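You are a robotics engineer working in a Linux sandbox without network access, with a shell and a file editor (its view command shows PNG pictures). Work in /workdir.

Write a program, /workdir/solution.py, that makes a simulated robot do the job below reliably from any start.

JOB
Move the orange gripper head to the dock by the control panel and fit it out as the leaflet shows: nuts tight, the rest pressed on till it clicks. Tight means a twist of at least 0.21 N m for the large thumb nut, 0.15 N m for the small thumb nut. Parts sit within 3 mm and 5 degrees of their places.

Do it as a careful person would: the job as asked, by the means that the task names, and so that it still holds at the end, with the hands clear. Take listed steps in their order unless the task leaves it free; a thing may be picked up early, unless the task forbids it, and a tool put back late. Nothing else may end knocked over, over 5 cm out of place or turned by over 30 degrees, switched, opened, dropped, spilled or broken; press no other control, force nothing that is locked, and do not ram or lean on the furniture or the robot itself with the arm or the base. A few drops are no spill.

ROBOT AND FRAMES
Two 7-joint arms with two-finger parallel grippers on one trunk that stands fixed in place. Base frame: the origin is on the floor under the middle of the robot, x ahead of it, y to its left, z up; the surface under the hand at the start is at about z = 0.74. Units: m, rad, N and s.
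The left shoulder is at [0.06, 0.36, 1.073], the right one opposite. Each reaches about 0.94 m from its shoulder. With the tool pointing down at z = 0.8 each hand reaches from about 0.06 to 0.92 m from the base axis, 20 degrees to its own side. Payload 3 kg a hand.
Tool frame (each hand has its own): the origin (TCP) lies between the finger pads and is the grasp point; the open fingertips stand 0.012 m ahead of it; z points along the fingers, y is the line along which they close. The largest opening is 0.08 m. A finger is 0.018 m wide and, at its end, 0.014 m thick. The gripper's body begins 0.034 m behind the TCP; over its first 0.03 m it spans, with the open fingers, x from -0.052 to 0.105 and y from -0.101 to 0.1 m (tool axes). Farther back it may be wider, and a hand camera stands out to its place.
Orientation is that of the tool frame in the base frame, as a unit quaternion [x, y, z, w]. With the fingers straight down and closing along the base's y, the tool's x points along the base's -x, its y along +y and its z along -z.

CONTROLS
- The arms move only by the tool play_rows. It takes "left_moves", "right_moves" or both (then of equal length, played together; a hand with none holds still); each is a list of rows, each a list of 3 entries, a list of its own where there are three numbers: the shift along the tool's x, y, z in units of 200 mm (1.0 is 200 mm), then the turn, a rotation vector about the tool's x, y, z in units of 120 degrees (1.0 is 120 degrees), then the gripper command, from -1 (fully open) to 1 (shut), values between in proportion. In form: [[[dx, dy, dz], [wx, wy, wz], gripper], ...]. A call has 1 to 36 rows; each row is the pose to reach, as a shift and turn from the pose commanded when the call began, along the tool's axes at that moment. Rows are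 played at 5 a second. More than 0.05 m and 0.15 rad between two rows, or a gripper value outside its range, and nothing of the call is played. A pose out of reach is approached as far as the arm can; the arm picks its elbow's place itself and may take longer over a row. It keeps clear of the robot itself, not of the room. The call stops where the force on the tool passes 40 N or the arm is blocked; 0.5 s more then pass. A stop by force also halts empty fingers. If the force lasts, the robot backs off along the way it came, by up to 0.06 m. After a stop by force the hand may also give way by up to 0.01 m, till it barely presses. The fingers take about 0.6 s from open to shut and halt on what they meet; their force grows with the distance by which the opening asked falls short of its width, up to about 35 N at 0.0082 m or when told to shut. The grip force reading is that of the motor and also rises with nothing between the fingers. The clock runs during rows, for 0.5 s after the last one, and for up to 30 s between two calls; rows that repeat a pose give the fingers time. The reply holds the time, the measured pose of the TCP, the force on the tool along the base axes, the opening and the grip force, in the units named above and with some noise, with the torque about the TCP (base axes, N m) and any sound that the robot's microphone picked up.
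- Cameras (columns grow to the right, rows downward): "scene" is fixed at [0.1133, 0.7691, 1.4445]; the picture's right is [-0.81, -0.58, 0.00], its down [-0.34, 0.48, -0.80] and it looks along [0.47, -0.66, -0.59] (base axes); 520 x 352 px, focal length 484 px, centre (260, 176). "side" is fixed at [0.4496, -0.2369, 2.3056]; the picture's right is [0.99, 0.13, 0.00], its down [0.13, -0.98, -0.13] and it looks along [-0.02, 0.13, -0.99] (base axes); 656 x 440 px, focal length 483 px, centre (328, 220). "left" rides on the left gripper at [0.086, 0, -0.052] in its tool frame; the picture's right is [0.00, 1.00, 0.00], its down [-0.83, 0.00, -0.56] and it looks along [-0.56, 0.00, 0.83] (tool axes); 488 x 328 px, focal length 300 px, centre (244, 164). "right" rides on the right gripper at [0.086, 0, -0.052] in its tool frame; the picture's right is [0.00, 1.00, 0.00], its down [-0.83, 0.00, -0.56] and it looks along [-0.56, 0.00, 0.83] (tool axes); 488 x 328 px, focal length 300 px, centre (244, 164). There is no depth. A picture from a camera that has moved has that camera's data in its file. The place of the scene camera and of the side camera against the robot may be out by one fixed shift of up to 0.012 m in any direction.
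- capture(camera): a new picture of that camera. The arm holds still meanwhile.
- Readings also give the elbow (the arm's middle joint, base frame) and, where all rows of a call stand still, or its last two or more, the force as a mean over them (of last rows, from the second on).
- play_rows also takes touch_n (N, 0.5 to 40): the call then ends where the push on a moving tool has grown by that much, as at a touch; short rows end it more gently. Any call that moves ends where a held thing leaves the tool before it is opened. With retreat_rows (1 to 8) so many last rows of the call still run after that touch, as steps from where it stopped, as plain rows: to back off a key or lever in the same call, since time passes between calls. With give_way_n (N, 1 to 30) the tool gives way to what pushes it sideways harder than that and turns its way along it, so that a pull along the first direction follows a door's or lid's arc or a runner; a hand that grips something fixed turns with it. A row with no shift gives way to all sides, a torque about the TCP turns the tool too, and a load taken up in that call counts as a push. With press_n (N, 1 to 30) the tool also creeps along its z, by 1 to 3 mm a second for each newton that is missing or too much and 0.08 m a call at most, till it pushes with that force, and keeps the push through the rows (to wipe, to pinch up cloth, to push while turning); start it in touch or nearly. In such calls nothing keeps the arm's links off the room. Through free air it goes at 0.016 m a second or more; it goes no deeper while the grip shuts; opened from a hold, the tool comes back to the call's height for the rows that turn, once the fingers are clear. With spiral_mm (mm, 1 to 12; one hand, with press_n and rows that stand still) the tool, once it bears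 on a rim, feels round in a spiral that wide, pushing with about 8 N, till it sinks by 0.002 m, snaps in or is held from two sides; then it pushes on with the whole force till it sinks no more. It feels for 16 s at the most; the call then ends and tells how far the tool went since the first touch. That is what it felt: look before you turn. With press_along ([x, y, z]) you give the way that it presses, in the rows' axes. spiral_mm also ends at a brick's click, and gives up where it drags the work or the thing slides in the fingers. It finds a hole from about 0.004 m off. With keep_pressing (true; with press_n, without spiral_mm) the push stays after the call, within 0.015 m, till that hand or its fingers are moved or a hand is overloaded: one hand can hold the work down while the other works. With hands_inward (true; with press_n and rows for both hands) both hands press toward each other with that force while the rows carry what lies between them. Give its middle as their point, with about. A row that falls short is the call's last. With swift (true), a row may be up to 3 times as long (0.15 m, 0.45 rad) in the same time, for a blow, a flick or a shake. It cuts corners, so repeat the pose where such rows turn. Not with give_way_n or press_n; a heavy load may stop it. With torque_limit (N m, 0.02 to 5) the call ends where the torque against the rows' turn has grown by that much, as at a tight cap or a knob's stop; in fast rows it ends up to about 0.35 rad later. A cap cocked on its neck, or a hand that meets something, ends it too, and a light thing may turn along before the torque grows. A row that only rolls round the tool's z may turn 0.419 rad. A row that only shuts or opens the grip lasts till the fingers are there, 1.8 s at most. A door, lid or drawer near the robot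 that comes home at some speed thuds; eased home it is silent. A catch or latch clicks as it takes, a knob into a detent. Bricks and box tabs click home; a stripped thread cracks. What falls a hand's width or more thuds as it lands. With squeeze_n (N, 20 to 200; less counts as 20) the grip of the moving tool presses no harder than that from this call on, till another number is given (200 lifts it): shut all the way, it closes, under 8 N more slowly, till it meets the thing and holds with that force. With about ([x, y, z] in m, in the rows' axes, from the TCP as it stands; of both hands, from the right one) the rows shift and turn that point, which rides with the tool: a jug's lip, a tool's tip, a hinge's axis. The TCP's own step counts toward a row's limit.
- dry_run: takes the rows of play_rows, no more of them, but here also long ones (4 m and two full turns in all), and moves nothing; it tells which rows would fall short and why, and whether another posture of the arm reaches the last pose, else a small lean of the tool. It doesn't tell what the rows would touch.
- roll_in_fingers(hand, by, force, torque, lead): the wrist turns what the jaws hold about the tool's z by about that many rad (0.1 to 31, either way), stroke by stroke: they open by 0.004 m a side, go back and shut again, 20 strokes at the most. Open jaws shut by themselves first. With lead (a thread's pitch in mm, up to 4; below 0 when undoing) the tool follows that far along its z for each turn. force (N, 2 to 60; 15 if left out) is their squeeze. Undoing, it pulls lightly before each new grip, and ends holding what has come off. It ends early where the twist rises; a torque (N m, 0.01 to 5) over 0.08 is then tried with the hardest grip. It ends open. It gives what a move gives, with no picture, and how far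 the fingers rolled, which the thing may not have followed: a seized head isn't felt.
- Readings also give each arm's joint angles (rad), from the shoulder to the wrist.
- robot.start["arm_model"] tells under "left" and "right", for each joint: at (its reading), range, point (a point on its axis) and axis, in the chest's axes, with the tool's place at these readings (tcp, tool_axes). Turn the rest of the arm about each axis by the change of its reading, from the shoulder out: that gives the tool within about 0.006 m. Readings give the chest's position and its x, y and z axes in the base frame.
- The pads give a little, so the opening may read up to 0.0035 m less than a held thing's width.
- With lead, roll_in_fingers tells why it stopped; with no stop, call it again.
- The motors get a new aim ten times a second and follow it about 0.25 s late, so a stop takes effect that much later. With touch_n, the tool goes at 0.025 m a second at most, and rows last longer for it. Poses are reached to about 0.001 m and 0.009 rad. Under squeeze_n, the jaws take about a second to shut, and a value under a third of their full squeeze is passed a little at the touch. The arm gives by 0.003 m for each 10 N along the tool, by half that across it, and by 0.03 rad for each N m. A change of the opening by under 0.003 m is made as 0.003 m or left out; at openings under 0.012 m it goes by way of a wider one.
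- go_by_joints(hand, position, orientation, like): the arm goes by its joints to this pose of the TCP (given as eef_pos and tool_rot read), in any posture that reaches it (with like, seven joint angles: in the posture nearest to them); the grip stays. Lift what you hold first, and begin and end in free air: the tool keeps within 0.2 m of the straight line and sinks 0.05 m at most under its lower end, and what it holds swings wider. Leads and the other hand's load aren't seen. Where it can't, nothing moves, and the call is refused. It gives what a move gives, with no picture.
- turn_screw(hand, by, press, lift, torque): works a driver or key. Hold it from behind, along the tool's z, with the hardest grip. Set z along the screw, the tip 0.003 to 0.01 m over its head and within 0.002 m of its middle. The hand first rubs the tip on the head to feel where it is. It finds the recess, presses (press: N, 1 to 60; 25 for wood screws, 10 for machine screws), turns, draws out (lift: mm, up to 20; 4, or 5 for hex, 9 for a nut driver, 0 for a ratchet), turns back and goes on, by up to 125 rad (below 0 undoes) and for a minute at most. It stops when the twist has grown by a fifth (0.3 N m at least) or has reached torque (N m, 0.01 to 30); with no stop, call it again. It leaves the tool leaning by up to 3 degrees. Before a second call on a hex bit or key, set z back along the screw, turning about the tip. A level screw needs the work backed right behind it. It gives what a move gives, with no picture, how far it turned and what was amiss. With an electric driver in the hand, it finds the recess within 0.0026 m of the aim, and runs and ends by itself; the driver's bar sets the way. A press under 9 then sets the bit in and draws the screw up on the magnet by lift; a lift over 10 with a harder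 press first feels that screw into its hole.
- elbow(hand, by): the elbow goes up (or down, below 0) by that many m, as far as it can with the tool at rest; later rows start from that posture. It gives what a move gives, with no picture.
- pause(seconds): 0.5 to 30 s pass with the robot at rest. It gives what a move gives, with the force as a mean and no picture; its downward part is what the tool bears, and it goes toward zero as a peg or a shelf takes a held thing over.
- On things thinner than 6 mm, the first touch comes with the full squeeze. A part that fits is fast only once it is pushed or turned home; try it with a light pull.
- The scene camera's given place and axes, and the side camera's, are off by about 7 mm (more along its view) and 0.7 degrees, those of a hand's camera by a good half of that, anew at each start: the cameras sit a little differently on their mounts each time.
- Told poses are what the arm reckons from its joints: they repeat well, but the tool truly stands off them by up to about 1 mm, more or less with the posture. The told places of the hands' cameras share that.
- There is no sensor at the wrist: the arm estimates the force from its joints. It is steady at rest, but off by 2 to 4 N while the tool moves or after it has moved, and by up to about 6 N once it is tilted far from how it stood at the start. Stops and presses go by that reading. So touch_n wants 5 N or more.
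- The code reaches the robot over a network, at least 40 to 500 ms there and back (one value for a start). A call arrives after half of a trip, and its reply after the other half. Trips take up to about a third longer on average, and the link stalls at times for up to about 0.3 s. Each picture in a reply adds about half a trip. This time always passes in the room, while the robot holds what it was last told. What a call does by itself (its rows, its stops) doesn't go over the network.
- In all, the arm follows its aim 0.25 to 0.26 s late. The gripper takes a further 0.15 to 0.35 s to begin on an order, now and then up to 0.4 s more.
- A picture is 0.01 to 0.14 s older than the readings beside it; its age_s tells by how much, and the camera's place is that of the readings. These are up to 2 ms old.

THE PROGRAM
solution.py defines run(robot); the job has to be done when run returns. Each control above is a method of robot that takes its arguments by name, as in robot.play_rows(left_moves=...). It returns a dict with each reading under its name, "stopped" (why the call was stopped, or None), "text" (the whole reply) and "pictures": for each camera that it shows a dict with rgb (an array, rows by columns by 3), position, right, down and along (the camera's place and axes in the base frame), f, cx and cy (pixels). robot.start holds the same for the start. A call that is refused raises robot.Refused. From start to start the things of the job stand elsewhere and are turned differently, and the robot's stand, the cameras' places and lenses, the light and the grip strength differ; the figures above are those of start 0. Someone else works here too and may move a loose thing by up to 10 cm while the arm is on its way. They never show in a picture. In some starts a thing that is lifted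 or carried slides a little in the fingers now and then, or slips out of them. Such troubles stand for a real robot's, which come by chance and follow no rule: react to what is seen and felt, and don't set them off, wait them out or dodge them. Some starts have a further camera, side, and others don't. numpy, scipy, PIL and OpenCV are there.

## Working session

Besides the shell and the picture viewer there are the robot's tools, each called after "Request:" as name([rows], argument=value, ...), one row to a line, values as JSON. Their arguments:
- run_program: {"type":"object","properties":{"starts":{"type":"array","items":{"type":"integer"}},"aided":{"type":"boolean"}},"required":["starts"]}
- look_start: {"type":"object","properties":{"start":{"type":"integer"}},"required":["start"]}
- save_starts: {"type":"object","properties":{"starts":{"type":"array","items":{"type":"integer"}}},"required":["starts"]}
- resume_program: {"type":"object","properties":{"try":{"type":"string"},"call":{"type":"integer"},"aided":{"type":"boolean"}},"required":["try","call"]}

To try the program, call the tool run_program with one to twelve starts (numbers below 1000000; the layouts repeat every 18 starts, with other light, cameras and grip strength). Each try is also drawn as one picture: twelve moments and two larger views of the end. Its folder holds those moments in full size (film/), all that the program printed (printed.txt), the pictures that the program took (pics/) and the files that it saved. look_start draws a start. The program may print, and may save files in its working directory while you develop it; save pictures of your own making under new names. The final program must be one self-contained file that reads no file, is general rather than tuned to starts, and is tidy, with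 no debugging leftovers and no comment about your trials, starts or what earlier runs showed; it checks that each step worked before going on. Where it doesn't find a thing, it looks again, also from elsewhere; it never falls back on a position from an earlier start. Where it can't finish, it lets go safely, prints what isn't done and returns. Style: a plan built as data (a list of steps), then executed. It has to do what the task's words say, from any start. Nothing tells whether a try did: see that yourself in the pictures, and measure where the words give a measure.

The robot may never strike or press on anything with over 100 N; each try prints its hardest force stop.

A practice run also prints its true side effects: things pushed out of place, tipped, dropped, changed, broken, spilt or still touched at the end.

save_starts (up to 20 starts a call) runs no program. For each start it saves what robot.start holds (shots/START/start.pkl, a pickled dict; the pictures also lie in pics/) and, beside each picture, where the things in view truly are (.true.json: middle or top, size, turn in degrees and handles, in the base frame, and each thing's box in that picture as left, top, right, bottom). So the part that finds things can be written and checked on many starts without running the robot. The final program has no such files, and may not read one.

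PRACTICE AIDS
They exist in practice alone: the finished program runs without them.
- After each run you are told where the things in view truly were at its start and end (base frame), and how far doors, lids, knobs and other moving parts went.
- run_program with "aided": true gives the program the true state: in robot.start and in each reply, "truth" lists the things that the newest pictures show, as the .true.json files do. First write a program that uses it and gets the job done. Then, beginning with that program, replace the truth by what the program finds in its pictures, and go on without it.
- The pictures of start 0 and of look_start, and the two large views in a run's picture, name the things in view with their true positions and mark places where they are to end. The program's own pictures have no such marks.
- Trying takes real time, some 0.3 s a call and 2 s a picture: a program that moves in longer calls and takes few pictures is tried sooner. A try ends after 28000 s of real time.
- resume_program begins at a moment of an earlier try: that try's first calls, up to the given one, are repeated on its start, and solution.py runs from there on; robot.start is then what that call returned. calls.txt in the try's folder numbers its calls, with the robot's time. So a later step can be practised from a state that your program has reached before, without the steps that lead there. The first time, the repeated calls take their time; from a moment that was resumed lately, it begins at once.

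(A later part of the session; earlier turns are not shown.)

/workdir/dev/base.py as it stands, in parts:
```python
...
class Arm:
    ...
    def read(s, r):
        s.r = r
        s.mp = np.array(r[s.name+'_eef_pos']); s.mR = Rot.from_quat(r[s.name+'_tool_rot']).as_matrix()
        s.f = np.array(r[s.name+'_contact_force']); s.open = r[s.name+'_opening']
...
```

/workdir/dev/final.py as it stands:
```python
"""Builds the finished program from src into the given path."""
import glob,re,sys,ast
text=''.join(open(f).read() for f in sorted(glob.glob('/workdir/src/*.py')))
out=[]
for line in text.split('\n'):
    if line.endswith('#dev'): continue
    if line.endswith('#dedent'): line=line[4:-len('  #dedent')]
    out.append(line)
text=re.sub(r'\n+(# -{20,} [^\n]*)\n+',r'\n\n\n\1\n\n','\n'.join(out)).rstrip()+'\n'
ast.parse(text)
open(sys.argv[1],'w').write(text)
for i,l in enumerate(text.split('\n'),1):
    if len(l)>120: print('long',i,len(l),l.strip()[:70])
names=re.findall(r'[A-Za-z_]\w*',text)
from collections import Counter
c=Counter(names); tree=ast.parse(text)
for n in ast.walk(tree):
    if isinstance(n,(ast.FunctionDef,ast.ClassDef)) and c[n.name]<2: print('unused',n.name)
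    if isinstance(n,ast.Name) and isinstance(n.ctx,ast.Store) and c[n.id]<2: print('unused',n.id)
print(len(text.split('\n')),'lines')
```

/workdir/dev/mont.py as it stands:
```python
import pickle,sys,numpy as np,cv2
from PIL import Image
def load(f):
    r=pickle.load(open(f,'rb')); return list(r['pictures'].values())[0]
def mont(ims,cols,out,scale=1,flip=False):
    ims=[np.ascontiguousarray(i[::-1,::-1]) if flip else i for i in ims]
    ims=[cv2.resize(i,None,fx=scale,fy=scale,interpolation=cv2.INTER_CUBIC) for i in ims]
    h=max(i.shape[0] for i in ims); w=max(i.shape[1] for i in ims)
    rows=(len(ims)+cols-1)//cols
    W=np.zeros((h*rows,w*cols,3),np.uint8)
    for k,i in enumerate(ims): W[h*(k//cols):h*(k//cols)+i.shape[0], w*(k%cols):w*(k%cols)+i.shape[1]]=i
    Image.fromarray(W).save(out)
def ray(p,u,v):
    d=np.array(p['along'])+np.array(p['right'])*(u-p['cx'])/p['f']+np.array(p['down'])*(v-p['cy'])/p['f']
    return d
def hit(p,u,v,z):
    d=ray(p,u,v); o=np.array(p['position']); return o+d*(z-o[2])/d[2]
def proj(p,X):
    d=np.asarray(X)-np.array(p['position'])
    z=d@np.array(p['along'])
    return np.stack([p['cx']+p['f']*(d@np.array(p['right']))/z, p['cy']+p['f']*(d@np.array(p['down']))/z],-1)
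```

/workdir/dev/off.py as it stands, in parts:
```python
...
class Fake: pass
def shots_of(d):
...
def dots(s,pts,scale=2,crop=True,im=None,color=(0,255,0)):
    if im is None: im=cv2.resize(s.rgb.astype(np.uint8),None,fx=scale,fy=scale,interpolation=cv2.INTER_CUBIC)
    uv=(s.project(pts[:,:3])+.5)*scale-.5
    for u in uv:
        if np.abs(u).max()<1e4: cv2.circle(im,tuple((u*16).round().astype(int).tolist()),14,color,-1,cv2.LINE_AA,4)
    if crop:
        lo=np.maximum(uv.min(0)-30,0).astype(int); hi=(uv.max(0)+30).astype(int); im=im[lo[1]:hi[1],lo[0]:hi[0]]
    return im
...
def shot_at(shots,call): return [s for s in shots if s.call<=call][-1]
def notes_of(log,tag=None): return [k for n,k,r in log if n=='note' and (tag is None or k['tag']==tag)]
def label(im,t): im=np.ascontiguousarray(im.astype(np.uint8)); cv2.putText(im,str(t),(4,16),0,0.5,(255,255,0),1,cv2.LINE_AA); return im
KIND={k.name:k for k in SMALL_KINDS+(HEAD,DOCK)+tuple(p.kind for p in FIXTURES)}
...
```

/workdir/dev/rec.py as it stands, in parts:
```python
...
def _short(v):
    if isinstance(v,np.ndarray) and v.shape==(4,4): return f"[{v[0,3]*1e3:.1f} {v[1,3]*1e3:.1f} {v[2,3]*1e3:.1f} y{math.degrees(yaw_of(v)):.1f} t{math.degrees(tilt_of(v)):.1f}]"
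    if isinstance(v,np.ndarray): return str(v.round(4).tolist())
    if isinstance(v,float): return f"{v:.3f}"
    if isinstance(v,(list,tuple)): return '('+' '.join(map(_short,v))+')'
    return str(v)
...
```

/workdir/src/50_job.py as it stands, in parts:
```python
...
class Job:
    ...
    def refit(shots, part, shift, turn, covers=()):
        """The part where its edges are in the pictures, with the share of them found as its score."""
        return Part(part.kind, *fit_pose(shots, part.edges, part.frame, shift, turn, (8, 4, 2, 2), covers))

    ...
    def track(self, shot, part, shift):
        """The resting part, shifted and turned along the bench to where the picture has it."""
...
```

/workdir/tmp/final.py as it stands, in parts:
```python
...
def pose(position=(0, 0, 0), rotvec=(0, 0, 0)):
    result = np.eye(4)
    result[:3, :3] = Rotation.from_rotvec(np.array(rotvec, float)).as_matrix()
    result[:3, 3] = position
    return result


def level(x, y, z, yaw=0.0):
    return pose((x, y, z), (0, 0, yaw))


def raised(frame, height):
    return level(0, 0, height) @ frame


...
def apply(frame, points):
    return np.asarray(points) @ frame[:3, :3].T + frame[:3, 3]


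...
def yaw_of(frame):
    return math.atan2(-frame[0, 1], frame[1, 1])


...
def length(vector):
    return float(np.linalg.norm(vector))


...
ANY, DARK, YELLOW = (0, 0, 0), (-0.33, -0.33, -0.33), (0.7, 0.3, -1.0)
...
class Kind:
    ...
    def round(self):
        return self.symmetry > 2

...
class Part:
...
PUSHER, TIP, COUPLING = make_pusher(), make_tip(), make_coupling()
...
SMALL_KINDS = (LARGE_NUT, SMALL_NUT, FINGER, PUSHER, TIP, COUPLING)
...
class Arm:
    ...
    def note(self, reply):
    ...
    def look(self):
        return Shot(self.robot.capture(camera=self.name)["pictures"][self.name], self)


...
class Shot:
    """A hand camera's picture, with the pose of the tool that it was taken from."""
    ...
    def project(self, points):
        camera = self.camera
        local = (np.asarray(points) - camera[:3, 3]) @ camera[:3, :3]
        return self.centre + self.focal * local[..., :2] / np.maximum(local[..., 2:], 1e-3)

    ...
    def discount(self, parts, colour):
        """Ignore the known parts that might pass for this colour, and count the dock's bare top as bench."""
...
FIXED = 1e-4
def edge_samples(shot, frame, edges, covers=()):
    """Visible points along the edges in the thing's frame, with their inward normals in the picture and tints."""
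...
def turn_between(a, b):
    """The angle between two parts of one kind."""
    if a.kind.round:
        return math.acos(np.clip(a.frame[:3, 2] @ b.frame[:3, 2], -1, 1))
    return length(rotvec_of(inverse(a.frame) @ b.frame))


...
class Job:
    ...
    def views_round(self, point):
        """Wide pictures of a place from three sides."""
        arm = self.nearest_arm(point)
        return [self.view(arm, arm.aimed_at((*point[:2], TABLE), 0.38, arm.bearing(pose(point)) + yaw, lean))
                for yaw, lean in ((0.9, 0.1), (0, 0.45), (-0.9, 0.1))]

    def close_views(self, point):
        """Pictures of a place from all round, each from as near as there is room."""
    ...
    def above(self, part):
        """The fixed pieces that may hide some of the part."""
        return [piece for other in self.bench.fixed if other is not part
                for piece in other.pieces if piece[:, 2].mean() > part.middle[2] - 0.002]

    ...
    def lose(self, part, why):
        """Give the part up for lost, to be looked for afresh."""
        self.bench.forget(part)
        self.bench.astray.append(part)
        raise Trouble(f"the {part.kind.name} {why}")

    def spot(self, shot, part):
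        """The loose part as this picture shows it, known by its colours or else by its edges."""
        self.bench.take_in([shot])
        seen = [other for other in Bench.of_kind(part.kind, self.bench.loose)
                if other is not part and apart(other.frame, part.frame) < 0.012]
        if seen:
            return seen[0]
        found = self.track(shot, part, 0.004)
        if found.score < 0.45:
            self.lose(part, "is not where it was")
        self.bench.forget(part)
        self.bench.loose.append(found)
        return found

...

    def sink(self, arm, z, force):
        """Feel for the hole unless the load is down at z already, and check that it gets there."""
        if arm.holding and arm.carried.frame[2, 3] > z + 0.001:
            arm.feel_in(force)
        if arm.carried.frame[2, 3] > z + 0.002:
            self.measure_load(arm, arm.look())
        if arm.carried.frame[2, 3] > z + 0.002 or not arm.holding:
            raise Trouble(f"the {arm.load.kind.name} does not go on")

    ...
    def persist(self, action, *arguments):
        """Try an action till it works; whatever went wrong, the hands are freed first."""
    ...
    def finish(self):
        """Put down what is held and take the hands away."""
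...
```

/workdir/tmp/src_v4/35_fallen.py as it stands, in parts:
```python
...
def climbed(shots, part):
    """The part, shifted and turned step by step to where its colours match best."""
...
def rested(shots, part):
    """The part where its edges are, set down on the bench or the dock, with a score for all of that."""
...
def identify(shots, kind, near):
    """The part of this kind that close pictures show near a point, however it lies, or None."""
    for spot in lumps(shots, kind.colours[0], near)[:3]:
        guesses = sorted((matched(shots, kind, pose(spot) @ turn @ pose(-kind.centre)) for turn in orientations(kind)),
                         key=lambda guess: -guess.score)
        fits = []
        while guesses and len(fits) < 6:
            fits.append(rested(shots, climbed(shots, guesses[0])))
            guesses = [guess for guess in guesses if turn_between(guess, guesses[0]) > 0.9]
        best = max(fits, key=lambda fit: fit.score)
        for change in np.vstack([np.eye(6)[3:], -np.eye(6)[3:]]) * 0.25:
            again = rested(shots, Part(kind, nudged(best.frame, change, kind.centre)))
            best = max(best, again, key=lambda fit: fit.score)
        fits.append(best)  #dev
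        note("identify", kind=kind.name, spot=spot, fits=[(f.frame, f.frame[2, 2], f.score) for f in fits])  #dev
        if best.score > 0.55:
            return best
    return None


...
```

View /workdir/tmp/a.png

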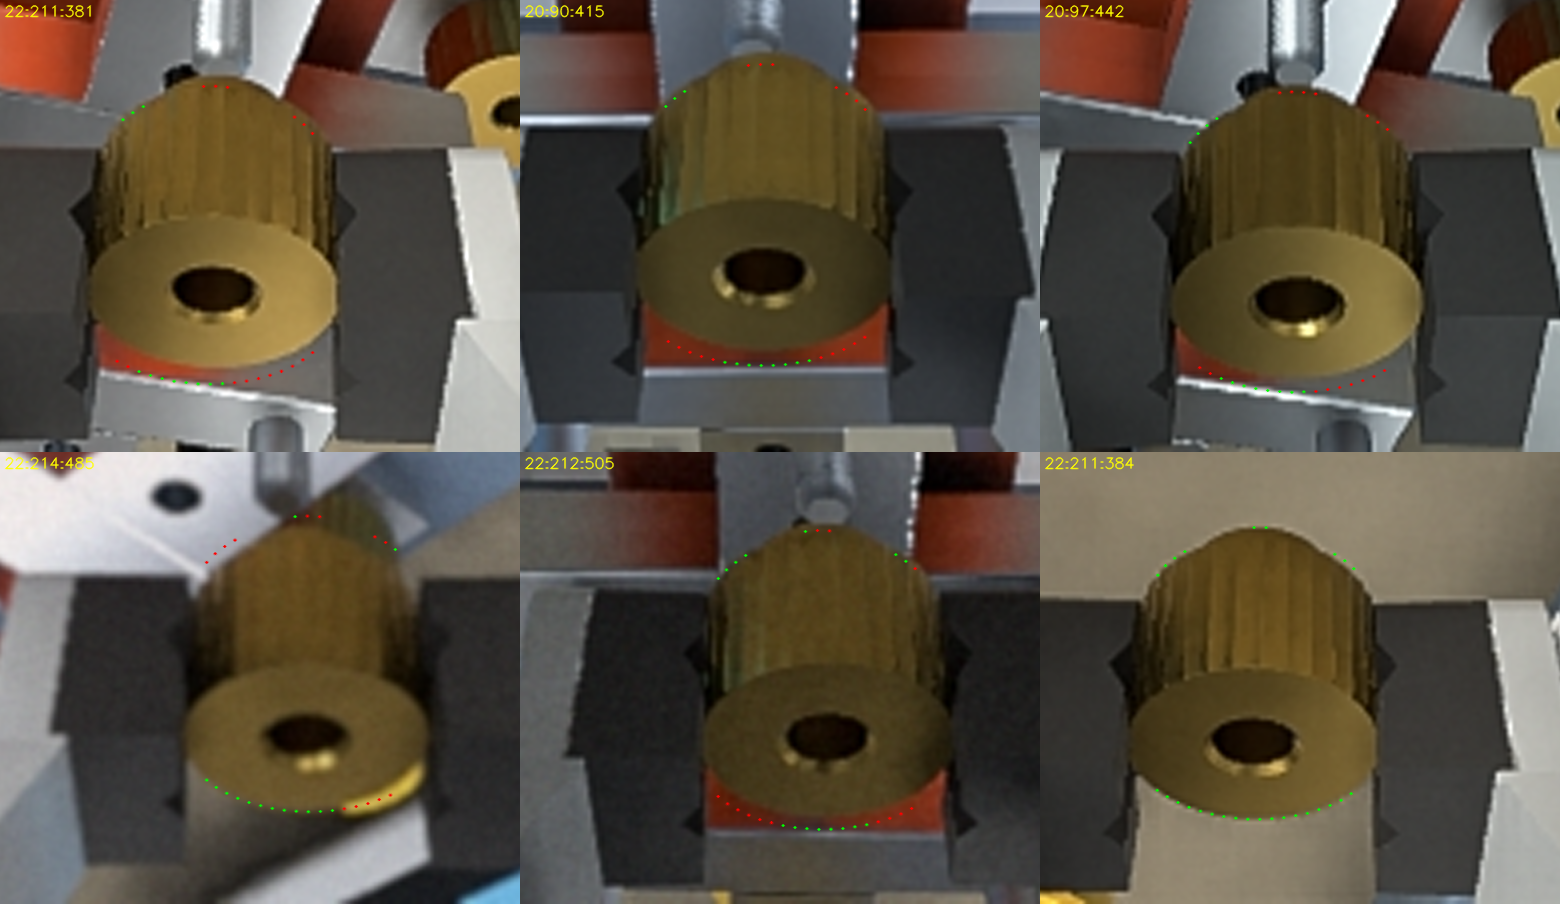

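```bash
cd /workdir; grep -n 'note("in hand"' -B8 -A8 src/50_job.py; cat > tmp/h4.py <<'E'
exec(open('/workdir/dev/off.py').read())
TINTS=[YELLOW,(0,0.9,-0.9),(-0.2,1.15,-0.95),(-0.35,1.35,-1.0),(-0.5,1.4,-0.9)]
rows=[]
for d in sorted(glob.glob('/workdir/runs/02[012]_*'))[int(sys.argv[1])::2]:
    arms,shots,log=shots_of(d); ns=notes_of(log)
    rb=Fake(); rb.start=log[0][2]; job=Job(rb)
    for i,k in enumerate(ns):
        if k['tag'] not in('hover','close','in hand','seated') or KIND[k['kind']].colours[0]!='yellow': continue
        s=shot_at(shots,k['call']); kind=KIND[k['kind']]
        es=[e for e in kind.edges if e.tint in TINTS]
        out=[]
        for t in TINTS:
            for e in es: e.tint=t
            if k['tag']=='in hand':
                load=Part(kind,s.tool@k['held'])
                fits=[job.refit([s],Part(kind,raised(load.frame,-sl)),(0.0007,0.0007,0.003),(0.01,0.01,FIXED)) for sl in(0,0.004,0.008)]
                f=max(fits,key=lambda fit: fit.score-10*length(fit.middle-load.middle)); ref=load
            elif k['tag']=='seated':
                ref=Part(kind,k['was']); f=job.refit([s],ref,(0.002,0.002,0.0005),(0.005,0.005,FIXED))
            else:
                ref=Part(kind,k['was']); f=job.track(s,ref,0.003)
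            out.append((f.score,1e3*length(f.middle-ref.middle)))
        rows.append((d[14:],k['call'],k['tag'],kind.name,np.array(out)))
    del shots,log
pickle.dump(rows,open(f'/workdir/tmp/h4_{sys.argv[1]}.pkl','wb'))
E
python3 tmp/h4.py 0 & python3 tmp/h4.py 1; wait; python3 - <<'E'
import pickle,numpy as np
rows=sum((pickle.load(open(f'/workdir/tmp/h4_{i}.pkl','rb')) for i in (0,1)),[])
for key in sorted({r[2:4] for r in rows}):
    R=np.array([r[4] for r in rows if r[2:4]==key and r[4][:,0].max()>0.3])
    print(key,len(R))
    for j in range(R.shape[1]): print('   ',j,'share min %.2f p10 %.2f med %.2f'%tuple(np.percentile(R[:,j,0],[0,10,50])),' shift med %.1f p90 %.1f max %.1f'%tuple(np.percentile(R[:,j,1],[50,90,100])))
E
```

```text
276-
277-    def measure_load(self, arm, shot):
278-        """Bring the load's place in the fingers up to date, as it may have slid down; tells whether it was seen."""
279-        load = arm.carried
280-        turn = (0.01, 0.01, FIXED) if load.kind.round else (0.03, 0.03, 0.02)
281-        fits = [self.refit([shot], Part(load.kind, raised(load.frame, -slide)), (0.0007, 0.0007, 0.003), turn)
282-                for slide in (0, 0.004, 0.008)]
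283-        seen = max(fits, key=lambda fit: fit.score - 10 * length(fit.middle - load.middle))
284:        note("in hand", kind=load.kind.name, change=seen.middle - load.middle, share=seen.score, held=arm.load.frame, seen=seen.frame)  #dev
285-        if not arm.holding:
286-            raise Trouble(f"the {load.kind.name} has left the fingers")
287-        if seen.score > 0.4:
288-            arm.load = Part(load.kind, inverse(arm.pose) @ seen.frame)
289-        return seen.score > 0.4
290-
291-    def bring_over(self, arm, target, height):
292-        """Carry the load over the target, so high that the camera sees it; gives the spin chosen for it."""
('close', 'large thumb nut') 59
    0 share min 0.56 p10 0.68 med 0.85  shift med 1.4 p90 2.3 max 3.3
    1 share min 0.46 p10 0.67 med 0.83  shift med 1.5 p90 2.3 max 3.3
    2 share min 0.56 p10 0.67 med 0.81  shift med 1.5 p90 2.3 max 3.4
    3 share min 0.46 p10 0.65 med 0.82  shift med 1.5 p90 2.3 max 3.4
    4 share min 0.41 p10 0.60 med 0.77  shift med 1.5 p90 2.3 max 3.4
('close', 'small thumb nut') 71
    0 share min 0.62 p10 0.76 med 0.87  shift med 0.9 p90 2.1 max 3.1
    1 share min 0.58 p10 0.76 med 0.87  shift med 0.9 p90 2.1 max 3.1
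    2 share min 0.58 p10 0.75 med 0.85  shift med 0.9 p90 2.1 max 3.1
    3 share min 0.58 p10 0.75 med 0.84  shift med 0.9 p90 2.1 max 3.0
    4 share min 0.50 p10 0.69 med 0.80  shift med 0.9 p90 2.1 max 3.0
('close', 'yellow part pusher') 33
    0 share min 0.57 p10 0.82 med 0.90  shift med 0.7 p90 1.1 max 2.3
    1 share min 0.63 p10 0.81 med 0.90  shift med 0.7 p90 1.1 max 2.4
    2 share min 0.62 p10 0.82 med 0.92  shift med 0.7 p90 1.1 max 2.4
    3 share min 0.62 p10 0.82 med 0.92  shift med 0.7 p90 1.1 max 2.4
    4 share min 0.60 p10 0.81 med 0.92  shift med 0.7 p90 1.1 max 2.4
('hover', 'large thumb nut') 62
    0 share min 0.66 p10 0.75 med 0.98  shift med 1.5 p90 2.8 max 5.1
    1 share min 0.61 p10 0.70 med 0.95  shift med 1.5 p90 2.8 max 5.1
    2 share min 0.56 p10 0.72 med 0.92  shift med 1.5 p90 2.7 max 5.0
    3 share min 0.58 p10 0.72 med 0.90  shift med 1.5 p90 2.6 max 5.0
    4 share min 0.52 p10 0.64 med 0.82  shift med 1.5 p90 2.8 max 4.9
('hover', 'small thumb nut') 72
    0 share min 0.60 p10 0.65 med 0.74  shift med 1.3 p90 2.4 max 6.6
    1 share min 0.57 p10 0.62 med 0.74  shift med 1.4 p90 2.3 max 6.4
    2 share min 0.52 p10 0.61 med 0.73  shift med 1.4 p90 2.4 max 6.2
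    3 share min 0.36 p10 0.62 med 0.72  shift med 1.5 p90 2.4 max 5.2
    4 share min 0.26 p10 0.57 med 0.67  shift med 1.6 p90 2.5 max 4.8
('hover', 'yellow part pusher') 33
    0 share min 0.90 p10 0.96 med 0.98  shift med 1.1 p90 2.8 max 3.9
    1 share min 0.83 p10 0.94 med 0.98  shift med 1.1 p90 2.8 max 3.9
    2 share min 0.83 p10 0.95 med 0.98  shift med 1.1 p90 2.8 max 3.9
    3 share min 0.81 p10 0.95 med 0.98  shift med 1.1 p90 2.8 max 3.9
    4 share min 0.81 p10 0.95 med 0.98  shift med 1.1 p90 2.8 max 3.9
('in hand', 'large thumb nut') 58
    0 share min 0.72 p10 0.87 med 0.95  shift med 0.7 p90 1.2 max 3.7
    1 share min 0.88 p10 0.95 med 0.98  shift med 0.6 p90 1.1 max 3.9
    2 share min 0.88 p10 0.95 med 1.00  shift med 0.6 p90 1.1 max 3.9
    3 share min 0.85 p10 0.96 med 1.00  shift med 0.7 p90 1.1 max 3.8
    4 share min 0.88 p10 0.95 med 0.99  shift med 0.7 p90 1.1 max 3.9
('in hand', 'small thumb nut') 71
    0 share min 0.38 p10 0.57 med 0.80  shift med 0.7 p90 1.4 max 2.2
    1 share min 0.42 p10 0.58 med 0.81  shift med 0.7 p90 1.1 max 2.1
    2 share min 0.57 p10 0.62 med 0.84  shift med 0.7 p90 1.1 max 2.1
    3 share min 0.52 p10 0.62 med 0.85  shift med 0.7 p90 1.2 max 2.1
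    4 share min 0.52 p10 0.62 med 0.85  shift med 0.7 p90 1.2 max 2.1
('in hand', 'yellow part pusher') 33
    0 share min 0.57 p10 0.70 med 0.87  shift med 0.9 p90 1.6 max 2.2
    1 share min 0.54 p10 0.69 med 0.86  shift med 0.8 p90 1.5 max 2.0
    2 share min 0.54 p10 0.69 med 0.86  shift med 0.9 p90 1.5 max 2.2
    3 share min 0.55 p10 0.69 med 0.86  shift med 0.9 p90 1.5 max 2.1
    4 share min 0.55 p10 0.69 med 0.86  shift med 0.9 p90 1.5 max 1.9
('seated', 'large thumb nut') 56
    0 share min 0.91 p10 0.94 med 0.99  shift med 1.2 p90 1.9 max 2.3
    1 share min 0.90 p10 0.97 med 0.99  shift med 1.2 p90 1.9 max 2.4
    2 share min 0.93 p10 0.96 med 1.00  shift med 1.2 p90 1.9 max 2.4
    3 share min 0.91 p10 0.96 med 1.00  shift med 1.2 p90 1.9 max 2.4
    4 share min 0.91 p10 0.95 med 1.00  shift med 1.2 p90 1.9 max 2.4
('seated', 'small thumb nut') 56
    0 share min 0.48 p10 0.62 med 0.75  shift med 0.7 p90 1.3 max 1.8
    1 share min 0.45 p10 0.63 med 0.69  shift med 0.7 p90 1.4 max 3.2
    2 share min 0.49 p10 0.62 med 0.69  shift med 0.7 p90 1.6 max 3.3
    3 share min 0.47 p10 0.62 med 0.69  shift med 0.7 p90 1.6 max 3.3
    4 share min 0.45 p10 0.59 med 0.67  shift med 0.7 p90 1.8 max 3.4
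('seated', 'yellow part pusher') 28
    0 share min 0.73 p10 0.75 med 0.81  shift med 0.8 p90 1.4 max 1.7
    1 share min 0.87 p10 0.89 med 0.93  shift med 0.6 p90 1.0 max 1.8
    2 share min 0.88 p10 0.89 med 0.94  shift med 0.5 p90 0.9 max 1.8
    3 share min 0.88 p10 0.90 med 0.95  shift med 0.5 p90 0.9 max 1.9
    4 share min 0.89 p10 0.91 med 0.95  shift med 0.5 p90 0.8 max 2.0
```

```bash
cd /workdir; cp -r src tmp/src_v5; cat tmp/t40.py; sed -n '/def check_seated/,/self.lose/p;/def finish/,$p' src/50_job.py; grep -n YELLOW src/*.py; time python3 tmp/t40.py '022_*' > tmp/t40_old.txt; tail -30 tmp/t40_old.txt
```

```text
exec(open('/workdir/dev/off.py').read())
dirs=[d for p in sys.argv[1:] for d in sorted(glob.glob(f'/workdir/runs/{p}'))]
for d in dirs:
    st=int(d.split('start')[-1])
    try: arms,shots,log=shots_of(d)
    except Exception as e: continue
    cal=notes_of(log,'calibrated')
    if len(cal)<2: continue
    b=Bench()
    for k in cal[:2]:
        arm=arms[k['arm']]; mine=[s for s in shots if s.arm is arm]
        ss=[s for s in mine if s.call<=k['call']][-7:]+[s for s in mine if s.call>k['call']][:4]
        tones=arm.bench_tones; arm.bench_tones=None
        for s in ss[:7]: s.bench_tones
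        arm.bench_tones=tones
        b.fixed=b.fixed or [Part(DOCK,k['dock']),*find_fixtures(ss,k['dock'])]
        b.take_in(ss)
    T=[t for t in truth_of(st) if t['name'] in KIND and KIND[t['name']] in SMALL_KINDS+(HEAD,)]
    out=[]
    for p in b.loose:
        t=min(T,key=lambda t:length(np.array(t['centre'][:2])-p.middle[:2])); dd=length(np.array(t['centre'][:2])-p.middle[:2])
        if dd>0.012 or t['name']!=p.kind.name: out.append(f"PHANTOM {p.kind.name[:9]} {p.middle[:2].round(3)} s={p.score:.2f} (near {t['name'][:9]} {dd*1000:.0f})")
    for t in T:
        if not any(p.kind.name==t['name'] and length(np.array(t['centre'][:2])-p.middle[:2])<0.012 for p in b.loose): out.append(f"MISS {t['name'][:9]} {t['centre'][:2]}")
    print(d[-11:],len(b.loose),'; '.join(out),flush=True)
    def check_seated(self, arm, part):
        """See the part on its seat, from above or else from all round, and count it as fixed."""
        turn = (0.005, 0.005, FIXED if part.kind.round else 0.04)
        for look in (lambda: [arm.look()], lambda: self.close_views(part.middle)):
            seen = self.refit(look(), part, (0.002, 0.002, 0.0005), turn, self.above(part))
            note("seated", kind=part.kind.name, was=part.frame, seen=seen.frame, share=seen.score)  #dev
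            if seen.score > 0.35 and length(seen.middle - part.middle) < 0.004:
                frame = level(*seen.frame[:2, 3], part.frame[2, 3], yaw_of(seen.frame))
                self.bench.fixed.append(part if part.kind.round else Part(part.kind, frame))
                return
        self.lose(part, "is not seen on its seat")
    def finish(self):
        """Put down what is held and take the hands away."""
        with suppress(Trouble):
            self.persist(self.free_hands)
        for arm in self.arms:
            with suppress(Trouble):
                self.park(arm)


def run(robot):
    robot = dev_begin(robot)  #dev
    job = Job(robot)
    steps = list(PLAN)
    try:
        if not dev_resume(job):  #dev
            job.persist(job.get_bearings)  #dedent
            job.persist(job.clear_dock)  #dedent
        while steps:
            job.persist(job.carry_out, steps[0])
            steps.pop(0)
    except Trouble as trouble:
        print(f"Stopped: {trouble}. Not done: {', '.join(step.kind.name for step in steps)}.")
    job.finish()
    note("end")  #dev
src/05_shapes.py:5:ANY, DARK, YELLOW = (0, 0, 0), (-0.33, -0.33, -0.33), (0.7, 0.3, -1.0)
src/05_shapes.py:131:    edges = [Edge(body, YELLOW, True, (collar,)), Edge(collar, YELLOW, True, (body,))]
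src/05_shapes.py:151:    edges = [Edge(cap, YELLOW, True, (foot, spring)), Edge(foot, DARK, True, (cap, spring))]
22_start206 14 
22_start207 14 
22_start208 15 PHANTOM gripper f [0.728 0.159] s=0.50 (near black fin 221)
22_start209 15 PHANTOM gripper f [0.808 0.26 ] s=0.46 (near orange gr 293)
22_start210 14 
22_start211 14 
22_start212 14 
22_start214 14 
22_start218 14 
22_start219 14 
22_start220 14 
22_start223 14 
real	1m25.089s
user	1m23.721s
sys	0m1.294s
```

```bash
cd /workdir; python3 - <<'E'
p='src/05_shapes.py'; s=open(p).read()
s=s.replace("(-0.33, -0.33, -0.33), (0.7, 0.3, -1.0)","(-0.33, -0.33, -0.33), (-0.2, 1.15, -0.95)"); open(p,'w').write(s)
p='src/50_job.py'; s=open(p).read()
def rep(a,b):
    global s
    assert s.count(a)==1,a
    s=s.replace(a,b)
rep('''        if seen:
            return seen[0]
        found = self.track(shot, part, 0.004)
        note("tracked", kind=part.kind.name, seen=found.frame, share=found.score)  #dev
        if found.score < 0.45:
''','''        part = seen[0] if seen else part
        found = self.track(shot, part, 0.004)
        note("tracked", kind=part.kind.name, seen=found.frame, share=found.score)  #dev
        if found.score < 0.45 and not seen:
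''')
a=s.index('    def check_seated'); b=s.index('    def sink')
s=s[:a]+'''    def seen_in_place(self, shots, part):
        """The part as the pictures show it, if they show it where it should be, or else None."""
        turn = (0.005, 0.005, FIXED if part.kind.round else 0.04)
        seen = self.refit(shots, part, (0.002, 0.002, 0.0005), turn, self.above(part))
        note("seated", kind=part.kind.name, was=part.frame, seen=seen.frame, share=seen.score)  #dev
        return seen if seen.score > 0.35 and length(seen.middle - part.middle) < 0.004 else None

    def check_seated(self, arm, part):
        """See the part on its seat, from above or else from all round, and count it as fixed."""
        seen = self.seen_in_place([arm.look()], part) or self.seen_in_place(self.close_views(part.middle), part)
        if seen is None:
            self.lose(part, "is not seen on its seat")
        frame = level(*seen.frame[:2, 3], part.frame[2, 3], yaw_of(seen.frame))
        self.bench.fixed.append(part if part.kind.round else Part(part.kind, frame))

'''+s[b:]
rep("for yaw, lean in ((0.9, 0.1), (0, 0.45), (-0.9, 0.1))]","for yaw, lean in ((0.9, 0.1), (-0.9, 0.1), (0, 0.45))]")
rep('''"""Wide pictures of a place from three sides."""''','''"""Wide pictures of a place, from two sides and from above."""''')
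rep('''    def finish(self):
        """Put down what is held and take the hands away."""''','''    def inspect(self):
        """Look the finished head over from well above it, and tell of any part that has not stayed on."""
        shots = self.views_round(self.bench.fixed[0].middle)
        for part in self.bench.fixed:
            if part.kind in SMALL_KINDS and not any(self.seen_in_place([shot], part) for shot in shots):
                print(f"Not done: a {part.kind.name} is no longer seen on its seat.")

    def give_up(self):
        """Put down what is held and take the hands away."""''')
rep('''            steps.pop(0)
    except Trouble as trouble:
        print(f"Stopped: {trouble}. Not done: {', '.join(step.kind.name for step in steps)}.")
    job.finish()
''','''            steps.pop(0)
        job.persist(job.inspect)
    except Trouble as trouble:
        print(f"Stopped: {trouble}. Not done: {', '.join(step.kind.name for step in steps) or 'the last look'}.")
        job.give_up()
''')
open(p,'w').write(s)
E
python3 dev/final.py tmp/final.py; (python3 tmp/t40.py '022_*' > tmp/t40_new.txt &  python3 tmp/t40.py '021_*' '020_*' > tmp/t40_new2.txt; wait); cat tmp/t40_new.txt tmp/t40_new2.txt
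```

```text
1946 lines
22_start206 14 
22_start207 14 
22_start208 15 PHANTOM gripper f [0.728 0.159] s=0.50 (near black fin 221)
22_start209 15 PHANTOM gripper f [0.808 0.26 ] s=0.46 (near orange gr 293)
22_start210 14 
22_start211 14 
22_start212 14 
22_start214 14 
22_start218 14 
22_start219 14 
22_start220 14 
22_start223 14 
21_start108 14 
21_start109 14 
21_start113 14 
21_start114 14 
21_start115 14 
21_start122 14 
21_start123 14 
21_start125 14 
20_start102 14 
20_start103 14 
20_start106 14 
020_start90 14 
020_start92 14 
020_start93 14 
020_start94 14 
020_start97 14 
```

```bash
cd /workdir; grep -l "identify(" tmp/*.py | grep -v final; grep -h "examined: kind=\(large\|small\|yellow\)" runs/0*/notes.txt | wc -l; grep "examined: kind=\(large\|small\|yellow\)" runs/0*/notes.txt | cut -c1-190 | tail -30; grep -n "note(" src/50_job.py | grep state
```

```text
tmp/t30.py
53
runs/017_start76/notes.txt:121 t=214 examined: kind=small thumb nut near=[0.5199, -0.1438, 0.755] seen=[510.8 -143.1 749.0 y-9.4 t89.6] up=-0.006 score=0.771
runs/017_start76/notes.txt:135 t=242 examined: kind=small thumb nut near=[0.5186, -0.1451, 0.755] seen=[510.9 -142.9 748.9 y-10.5 t88.6] up=0.025 score=0.780
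runs/017_start76/notes.txt:149 t=271 examined: kind=small thumb nut near=[0.5193, -0.1447, 0.755] seen=[510.6 -143.4 749.1 y-9.2 t89.0] up=0.018 score=0.748
runs/017_start76/notes.txt:270 t=517 examined: kind=large thumb nut near=[0.4067, -0.1519, 0.755] seen=[396.0 -143.2 740.0 y165.7 t0.0] up=1.000 score=0.900
runs/017_start76/notes.txt:370 t=728 examined: kind=yellow part pusher near=[0.7103, 0.0832, 0.755] seen=[737.9 44.2 749.2 y-172.2 t77.6] up=0.215 score=0.871
runs/017_start76/notes.txt:393 t=771 examined: kind=yellow part pusher near=[0.4301, 0.19, 0.755] seen=[408.0 191.9 748.4 y1.7 t77.5] up=0.216 score=0.895
runs/017_start76/notes.txt:420 t=827 examined: kind=yellow part pusher near=[0.4104, 0.2699, 0.755] seen=[410.0 269.4 740.0 y-157.5 t0.0] up=1.000 score=0.973
runs/017_start76/notes.txt:434 t=858 examined: kind=small thumb nut near=[0.5053, -0.1593, 0.755] seen=[510.9 -141.9 749.3 y-9.5 t88.2] up=-0.032 score=0.744
runs/017_start76/notes.txt:448 t=886 examined: kind=small thumb nut near=[0.5198, -0.1436, 0.755] seen=[509.5 -169.1 751.4 y124.2 t86.1] up=-0.068 score=0.680
runs/017_start76/notes.txt:464 t=925 examined: kind=small thumb nut near=[0.5066, -0.1629, 0.755] seen=[495.0 -161.8 751.5 y13.9 t86.4] up=-0.063 score=0.678
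runs/017_start78/notes.txt:458 t=916 examined: kind=large thumb nut near=[0.3708, -0.0672, 0.755] seen=None up=None score=None
runs/017_start78/notes.txt:597 t=1158 examined: kind=yellow part pusher near=[0.4684, 0.3293, 0.755] seen=None up=None score=None
runs/017_start78/notes.txt:611 t=1182 examined: kind=yellow part pusher near=[0.403, 0.2217, 0.755] seen=[394.8 189.8 748.7 y76.0 t78.3] up=0.203 score=0.899
runs/017_start78/notes.txt:636 t=1237 examined: kind=yellow part pusher near=[0.4696, -0.1097, 0.755] seen=[469.3 -107.4 740.0 y-40.7 t0.0] up=1.000 score=0.964
runs/017_start78/notes.txt:658 t=1284 examined: kind=small thumb nut near=[0.4677, 0.1458, 0.755] seen=[405.8 169.5 750.1 y-12.3 t88.7] up=0.023 score=0.905
runs/017_start78/notes.txt:667 t=1302 examined: kind=small thumb nut near=[0.4146, 0.1676, 0.7503] seen=[406.5 169.3 751.1 y-12.2 t87.4] up=-0.046 score=0.890
runs/017_start78/notes.txt:689 t=1343 examined: kind=small thumb nut near=[0.3899, -0.1896, 0.755] seen=[391.0 -177.3 750.7 y-58.1 t86.9] up=-0.055 score=0.863
runs/017_start78/notes.txt:713 t=1387 examined: kind=small thumb nut near=[0.5099, -0.21, 0.755] seen=[510.7 -209.6 740.0 y163.6 t0.0] up=1.000 score=0.820
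runs/018_start80/notes.txt:381 t=825 examined: kind=small thumb nut near=[0.4822, -0.1727, 0.755] seen=[408.1 -151.1 740.0 y124.1 t0.0] up=1.000 score=0.807
runs/018_start80/notes.txt:390 t=843 examined: kind=small thumb nut near=[0.4081, -0.1511, 0.749] seen=[409.3 -151.5 740.0 y179.7 t0.0] up=1.000 score=0.793
runs/020_start102/notes.txt:515 t=1129 examined: kind=small thumb nut near=[0.4085, -0.2105, 0.755] seen=[436.6 -271.5 740.0 y33.0 t0.0] up=1.000 score=0.787
runs/020_start93/notes.txt:92 t=152 examined: kind=large thumb nut near=[0.3962, -0.1633, 0.755] seen=[362.3 -209.1 740.0 y25.1 t0.0] up=1.000 score=0.915
runs/022_start210/notes.txt:231 t=505 examined: kind=large thumb nut near=[0.4129, -0.0416, 0.755] seen=[396.4 -109.4 740.0 y165.4 t0.0] up=1.000 score=0.862
runs/022_start210/notes.txt:449 t=995 examined: kind=small thumb nut near=[0.4751, -0.2068, 0.755] seen=[437.5 -211.1 756.1 y-111.9 t3.5] up=-0.998 score=0.771
runs/022_start210/notes.txt:585 t=1267 examined: kind=small thumb nut near=[0.4507, -0.3103, 0.755] seen=[441.4 -303.4 755.6 y53.4 t1.0] up=-1.000 score=0.813
runs/022_start210/notes.txt:605 t=1303 examined: kind=small thumb nut near=[0.4364, -0.2596, 0.755] seen=[474.2 -325.5 749.0 y-41.1 t89.1] up=-0.016 score=0.822
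runs/022_start210/notes.txt:643 t=1384 examined: kind=small thumb nut near=[0.4301, -0.2305, 0.755] seen=[432.8 -233.0 740.0 y5.8 t0.0] up=1.000 score=0.873
runs/022_start218/notes.txt:208 t=444 examined: kind=large thumb nut near=[0.5909, -0.2282, 0.755] seen=[554.9 -276.4 764.5 y-24.0 t3.9] up=-0.998 score=0.697
runs/022_start218/notes.txt:236 t=502 examined: kind=large thumb nut near=[0.5099, -0.1491, 0.755] seen=[508.4 -157.1 755.1 y-29.6 t89.5] up=0.009 score=0.919
runs/022_start218/notes.txt:260 t=566 examined: kind=large thumb nut near=[0.491, -0.0707, 0.755] seen=[490.6 -69.4 740.0 y25.1 t0.0] up=1.000 score=0.817
152:        note("examined", kind=kind.name, near=point, seen=part and part.frame, up=part and part.frame[2, 2], score=part and part.score, state=self)  #dev
442:                    note("relay", kind=move.part.kind.name, arm=move.arm.name, cost=move.cost, to=move.target.frame, state=self)  #dev
464:            note("move" if move.target in seats else "relay", kind=move.part.kind.name, arm=move.arm.name, cost=move.cost, at=move.part.frame, to=move.target.frame, state=self)  #dev
```

```bash
cd /workdir; grep "^208 .*identify" runs/022_start218/notes.txt | cut -c1-700; cat > tmp/h5.py <<'E'
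exec(open('/workdir/dev/off.py').read())
# cache the close views of every 'examined' case
cases=[]
for d in sorted(glob.glob('/workdir/runs/01[5-9]_*')+glob.glob('/workdir/runs/02*_*')):
    try: arms,shots,log=shots_of(d)
    except Exception as e: print(d,e); continue
    st=None
    for n,k,r in log:
        if n=='state': st=r
        if n=='note' and k['tag']=='examined' and st is not None:
            ss=[s for s in shots if s.call<=k['call']][-4:]
            ss=[s for s in ss if s.arm is ss[-1].arm and s.opening>0.07 and k['call']-s.call<14]
            cases.append(dict(name=d[14:]+':%d'%k['call'],kind=k['kind'],near=k['near'],seen=k['seen'],score=k['score'],fixed=st['fixed'],loose=st['loose'],
              shots=[dict(rgb=s.rgb.astype(np.uint8),focal=s.focal,centre=s.centre,tool=s.tool,opening=s.opening,mount=s.arm.mount,tones=s.arm.bench_tones) for s in ss]))
    del shots,log
pickle.dump(cases,open('/workdir/tmp/cases.pkl','wb')); print(len(cases))
E
python3 tmp/h5.py; cat > tmp/cases.py <<'E'
exec(open('/workdir/dev/off.py').read())
CASES=pickle.load(open('/workdir/tmp/cases.pkl','rb'))
def case_shots(c):
    out=[]
    for x in c['shots']:
        s=Shot.__new__(Shot); a=Fake(); a.mount,a.bench_tones=x['mount'],x['tones']
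        s.arm,s.opening,s.rgb,s.focal,s.centre,s.tool=a,x['opening'],x['rgb'].astype(np.float32),x['focal'],x['centre'],x['tool']; s.ignored=np.zeros(s.rgb.shape[:2],np.uint8)
        s.discount([Part(KIND[n],f,sc) for n,f,sc in c['fixed']+c['loose']],KIND[c['kind']].colours[0]); out.append(s)
    return out
def crops(c,ss,frame=None,size=45,scale=3):
    ims=[]; kind=KIND[c['kind']]; mid=Part(kind,c['seen']).middle
    for s in ss:
        u=np.clip(s.project(mid).round().astype(int),size,np.array([488,328])-size)
        im=cv2.resize(s.rgb.astype(np.uint8),None,fx=scale,fy=scale,interpolation=cv2.INTER_CUBIC)
        if frame is not None:
            sm=edge_samples(s,frame,[*kind.edges,*kind.more_edges])
            if len(sm): dots(s,apply(frame,sm[:,:3]),scale,False,im)
        ims.append(label(im[(u[1]-size)*scale:(u[1]+size)*scale,(u[0]-size)*scale:(u[0]+size)*scale].copy(),c['name'][1:]))
    return ims+[np.zeros_like(ims[0])]*(4-len(ims))
E
cat > tmp/h6.py <<'E'
exec(open('/workdir/tmp/cases.py').read())
ims=[]
for n in sys.argv[1:]:
    c=[c for c in CASES if c['name'].endswith(n)][0]; ims+=crops(c,case_shots(c),c['seen'])
mont(ims,4,'/workdir/tmp/a.png')
E
python3 tmp/h6.py 218:208 210:449 210:585 218:260
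```

```text
208 t=444 identify: kind=large thumb nut spot=[0.5626, -0.2762, 0.7483] fits=(([546.2 -280.3 748.7 y17.2 t65.7] 0.411 0.527) ([555.1 -276.4 764.5 y-28.2 t3.5] -0.998 0.695) ([568.0 -273.1 752.8 y-162.7 t87.8] 0.038 0.539) ([545.3 -271.5 755.4 y-24.0 t76.3] -0.236 0.523) ([555.7 -273.0 763.8 y-89.7 t17.3] -0.955 0.692) ([557.8 -286.8 744.5 y99.5 t52.7] 0.606 0.494) ([554.9 -276.4 764.5 y-24.0 t3.9] -0.998 0.697))
141
```

View /workdir/tmp/a.png

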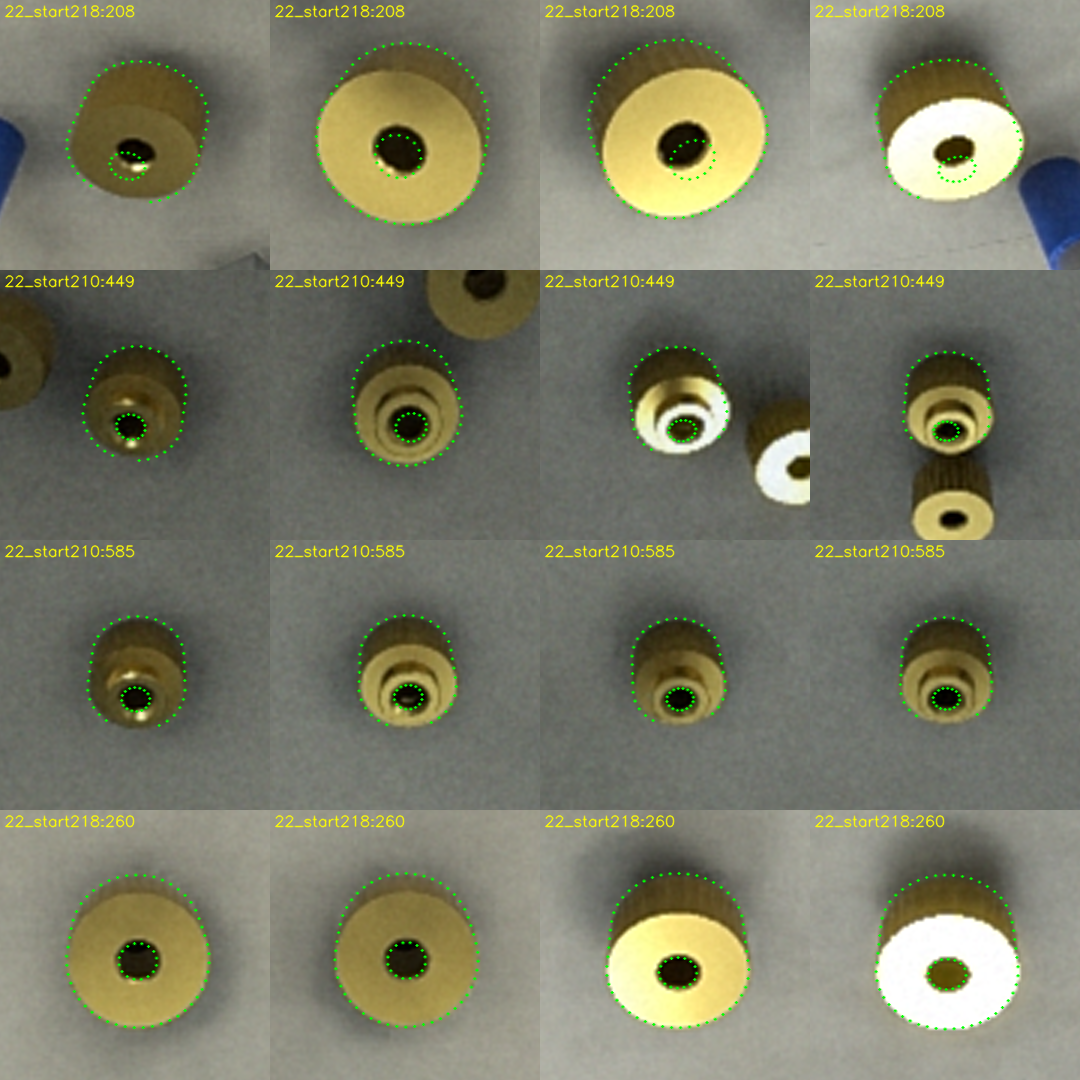

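```bash
cd /workdir; sed -n '/^def identify/,/return None/p' src/35_fallen.py; python3 - <<'E'
p='src/35_fallen.py'; s=open(p).read()
def rep(a,b):
    global s
    assert s.count(a)==1,a
    s=s.replace(a,b)
rep('''        fits = []
        while guesses and len(fits) < 6:
''','''        fits = [rested(shots, climbed(shots, next(guess for guess in guesses if guess.upright)))]
        while guesses and len(fits) < 7:
''')
rep('''        best = max(fits, key=lambda fit: fit.score)
''','''        best = max(fits, key=lambda fit: fit.score)
        flipped = best.frame @ pose(kind.centre, (math.pi, 0, 0)) @ pose(-kind.centre)
        best = max(best, rested(shots, Part(kind, flipped)), key=lambda fit: fit.score)
''')
open(p,'w').write(s)
E
cat > tmp/h7.py <<'E'
exec(open('/workdir/tmp/cases.py').read())
res={}
for c in CASES[int(sys.argv[1])::2]:
    ss=case_shots(c); kind=KIND[c['kind']]
    p=identify(ss,kind,np.array(c['near']))
    other=None
    if p:
        other=rested(ss,Part(kind,p.frame@pose(kind.centre,(math.pi,0,0))@pose(-kind.centre))).score
    res[c['name']]=p and (p.frame,p.score,other)
pickle.dump(res,open(f'/workdir/tmp/h7_{sys.argv[1]}.pkl','wb'))
E
time (python3 tmp/h7.py 0 & python3 tmp/h7.py 1; wait)
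```

```text
def identify(shots, kind, near):
    """The part of this kind that close pictures show near a point, however it lies, or None."""
    for spot in lumps(shots, kind.colours[0], near)[:3]:
        guesses = sorted((matched(shots, kind, pose(spot) @ turn @ pose(-kind.centre)) for turn in orientations(kind)),
                         key=lambda guess: -guess.score)
        fits = []
        while guesses and len(fits) < 6:
            fits.append(rested(shots, climbed(shots, guesses[0])))
            guesses = [guess for guess in guesses if turn_between(guess, guesses[0]) > 0.9]
        best = max(fits, key=lambda fit: fit.score)
        for change in np.vstack([np.eye(6)[3:], -np.eye(6)[3:]]) * 0.25:
            again = rested(shots, Part(kind, nudged(best.frame, change, kind.centre)))
            best = max(best, again, key=lambda fit: fit.score)
        fits.append(best)  #dev
        note("identify", kind=kind.name, spot=spot, fits=[(f.frame, f.frame[2, 2], f.score) for f in fits])  #dev
        if best.score > 0.55:
            return best
    return None
real	6m20.848s
user	11m12.641s
sys	0m0.808s
```

```bash
cd /workdir; cat > tmp/h8.py <<'E'
exec(open('/workdir/tmp/cases.py').read())
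res={}
for i in(0,1): res.update(pickle.load(open(f'/workdir/tmp/h7_{i}.pkl','rb')))
same=0
for c in CASES:
    r=res[c['name']]; kind=KIND[c['kind']]
    o=None if c['seen'] is None else Part(kind,c['seen']); n=r and Part(kind,r[0])
    d=lambda p,s: 'None' if p is None else f'{_short(p.frame)} up={p.frame[2,2]:.2f} s={s:.2f}'
    if (o is None)!=(n is None) or (o and (turn_between(o,n)>0.2 or length(o.middle-n.middle)>0.003)): print('DIFF',c['name'],kind.name,d(o,c['score']),'->',d(n,r and r[1]),r and round(r[2],2))
    else:
        same+=1
        if r and r[1]-r[2]<0.06 and kind is not TIP: print('close',c['name'],kind.name,d(n,r[1]),round(r[2],2))
print(same,len(CASES))
E
python3 tmp/h8.py
```

```text
close 017_start73:283 gripper finger [579.4 -215.6 764.2 y-145.8 t89.4] up=-0.01 s=0.66 0.61
DIFF 017_start73:303 gripper finger [678.9 -154.3 760.4 y-148.8 t20.6] up=-0.94 s=0.67 -> [674.9 -156.7 747.2 y31.3 t19.2] up=0.94 s=0.63 0.67
close 017_start73:312 gripper finger [675.2 -157.3 755.2 y31.3 t36.1] up=0.81 s=0.56 0.54
DIFF 017_start73:501 small thumb nut [482.5 99.1 771.7 y0.7 t85.5] up=-0.08 s=0.55 -> None None
DIFF 017_start76:448 small thumb nut [509.5 -169.1 751.4 y124.2 t86.1] up=-0.07 s=0.68 -> [498.6 -152.0 751.1 y-58.1 t87.9] up=-0.04 s=0.66 0.64
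DIFF 017_start76:464 small thumb nut [495.0 -161.8 751.5 y13.9 t86.4] up=-0.06 s=0.68 -> [505.0 -160.3 740.0 y-22.4 t0.0] up=1.00 s=0.82 0.63
DIFF 017_start78:540 blue air coupling [313.3 -181.2 747.6 y-26.6 t88.7] up=0.02 s=0.77 -> [310.5 -179.8 747.6 y-26.1 t88.1] up=0.03 s=0.86 0.44
DIFF 017_start78:597 yellow part pusher None -> [394.9 188.3 748.3 y77.7 t78.0] up=0.21 s=0.57 0.35
close 020_start102:404 gripper finger [554.2 -269.9 753.2 y129.4 t0.3] up=-1.00 s=0.62 0.69
DIFF 022_start206:361 gripper finger [773.7 -226.5 740.0 y-174.3 t0.0] up=1.00 s=0.66 -> None None
DIFF 022_start218:208 large thumb nut [554.9 -276.4 764.5 y-24.0 t3.9] up=-1.00 s=0.70 -> [555.7 -276.9 740.0 y-2.4 t0.0] up=1.00 s=0.86 0.68
133 141
```

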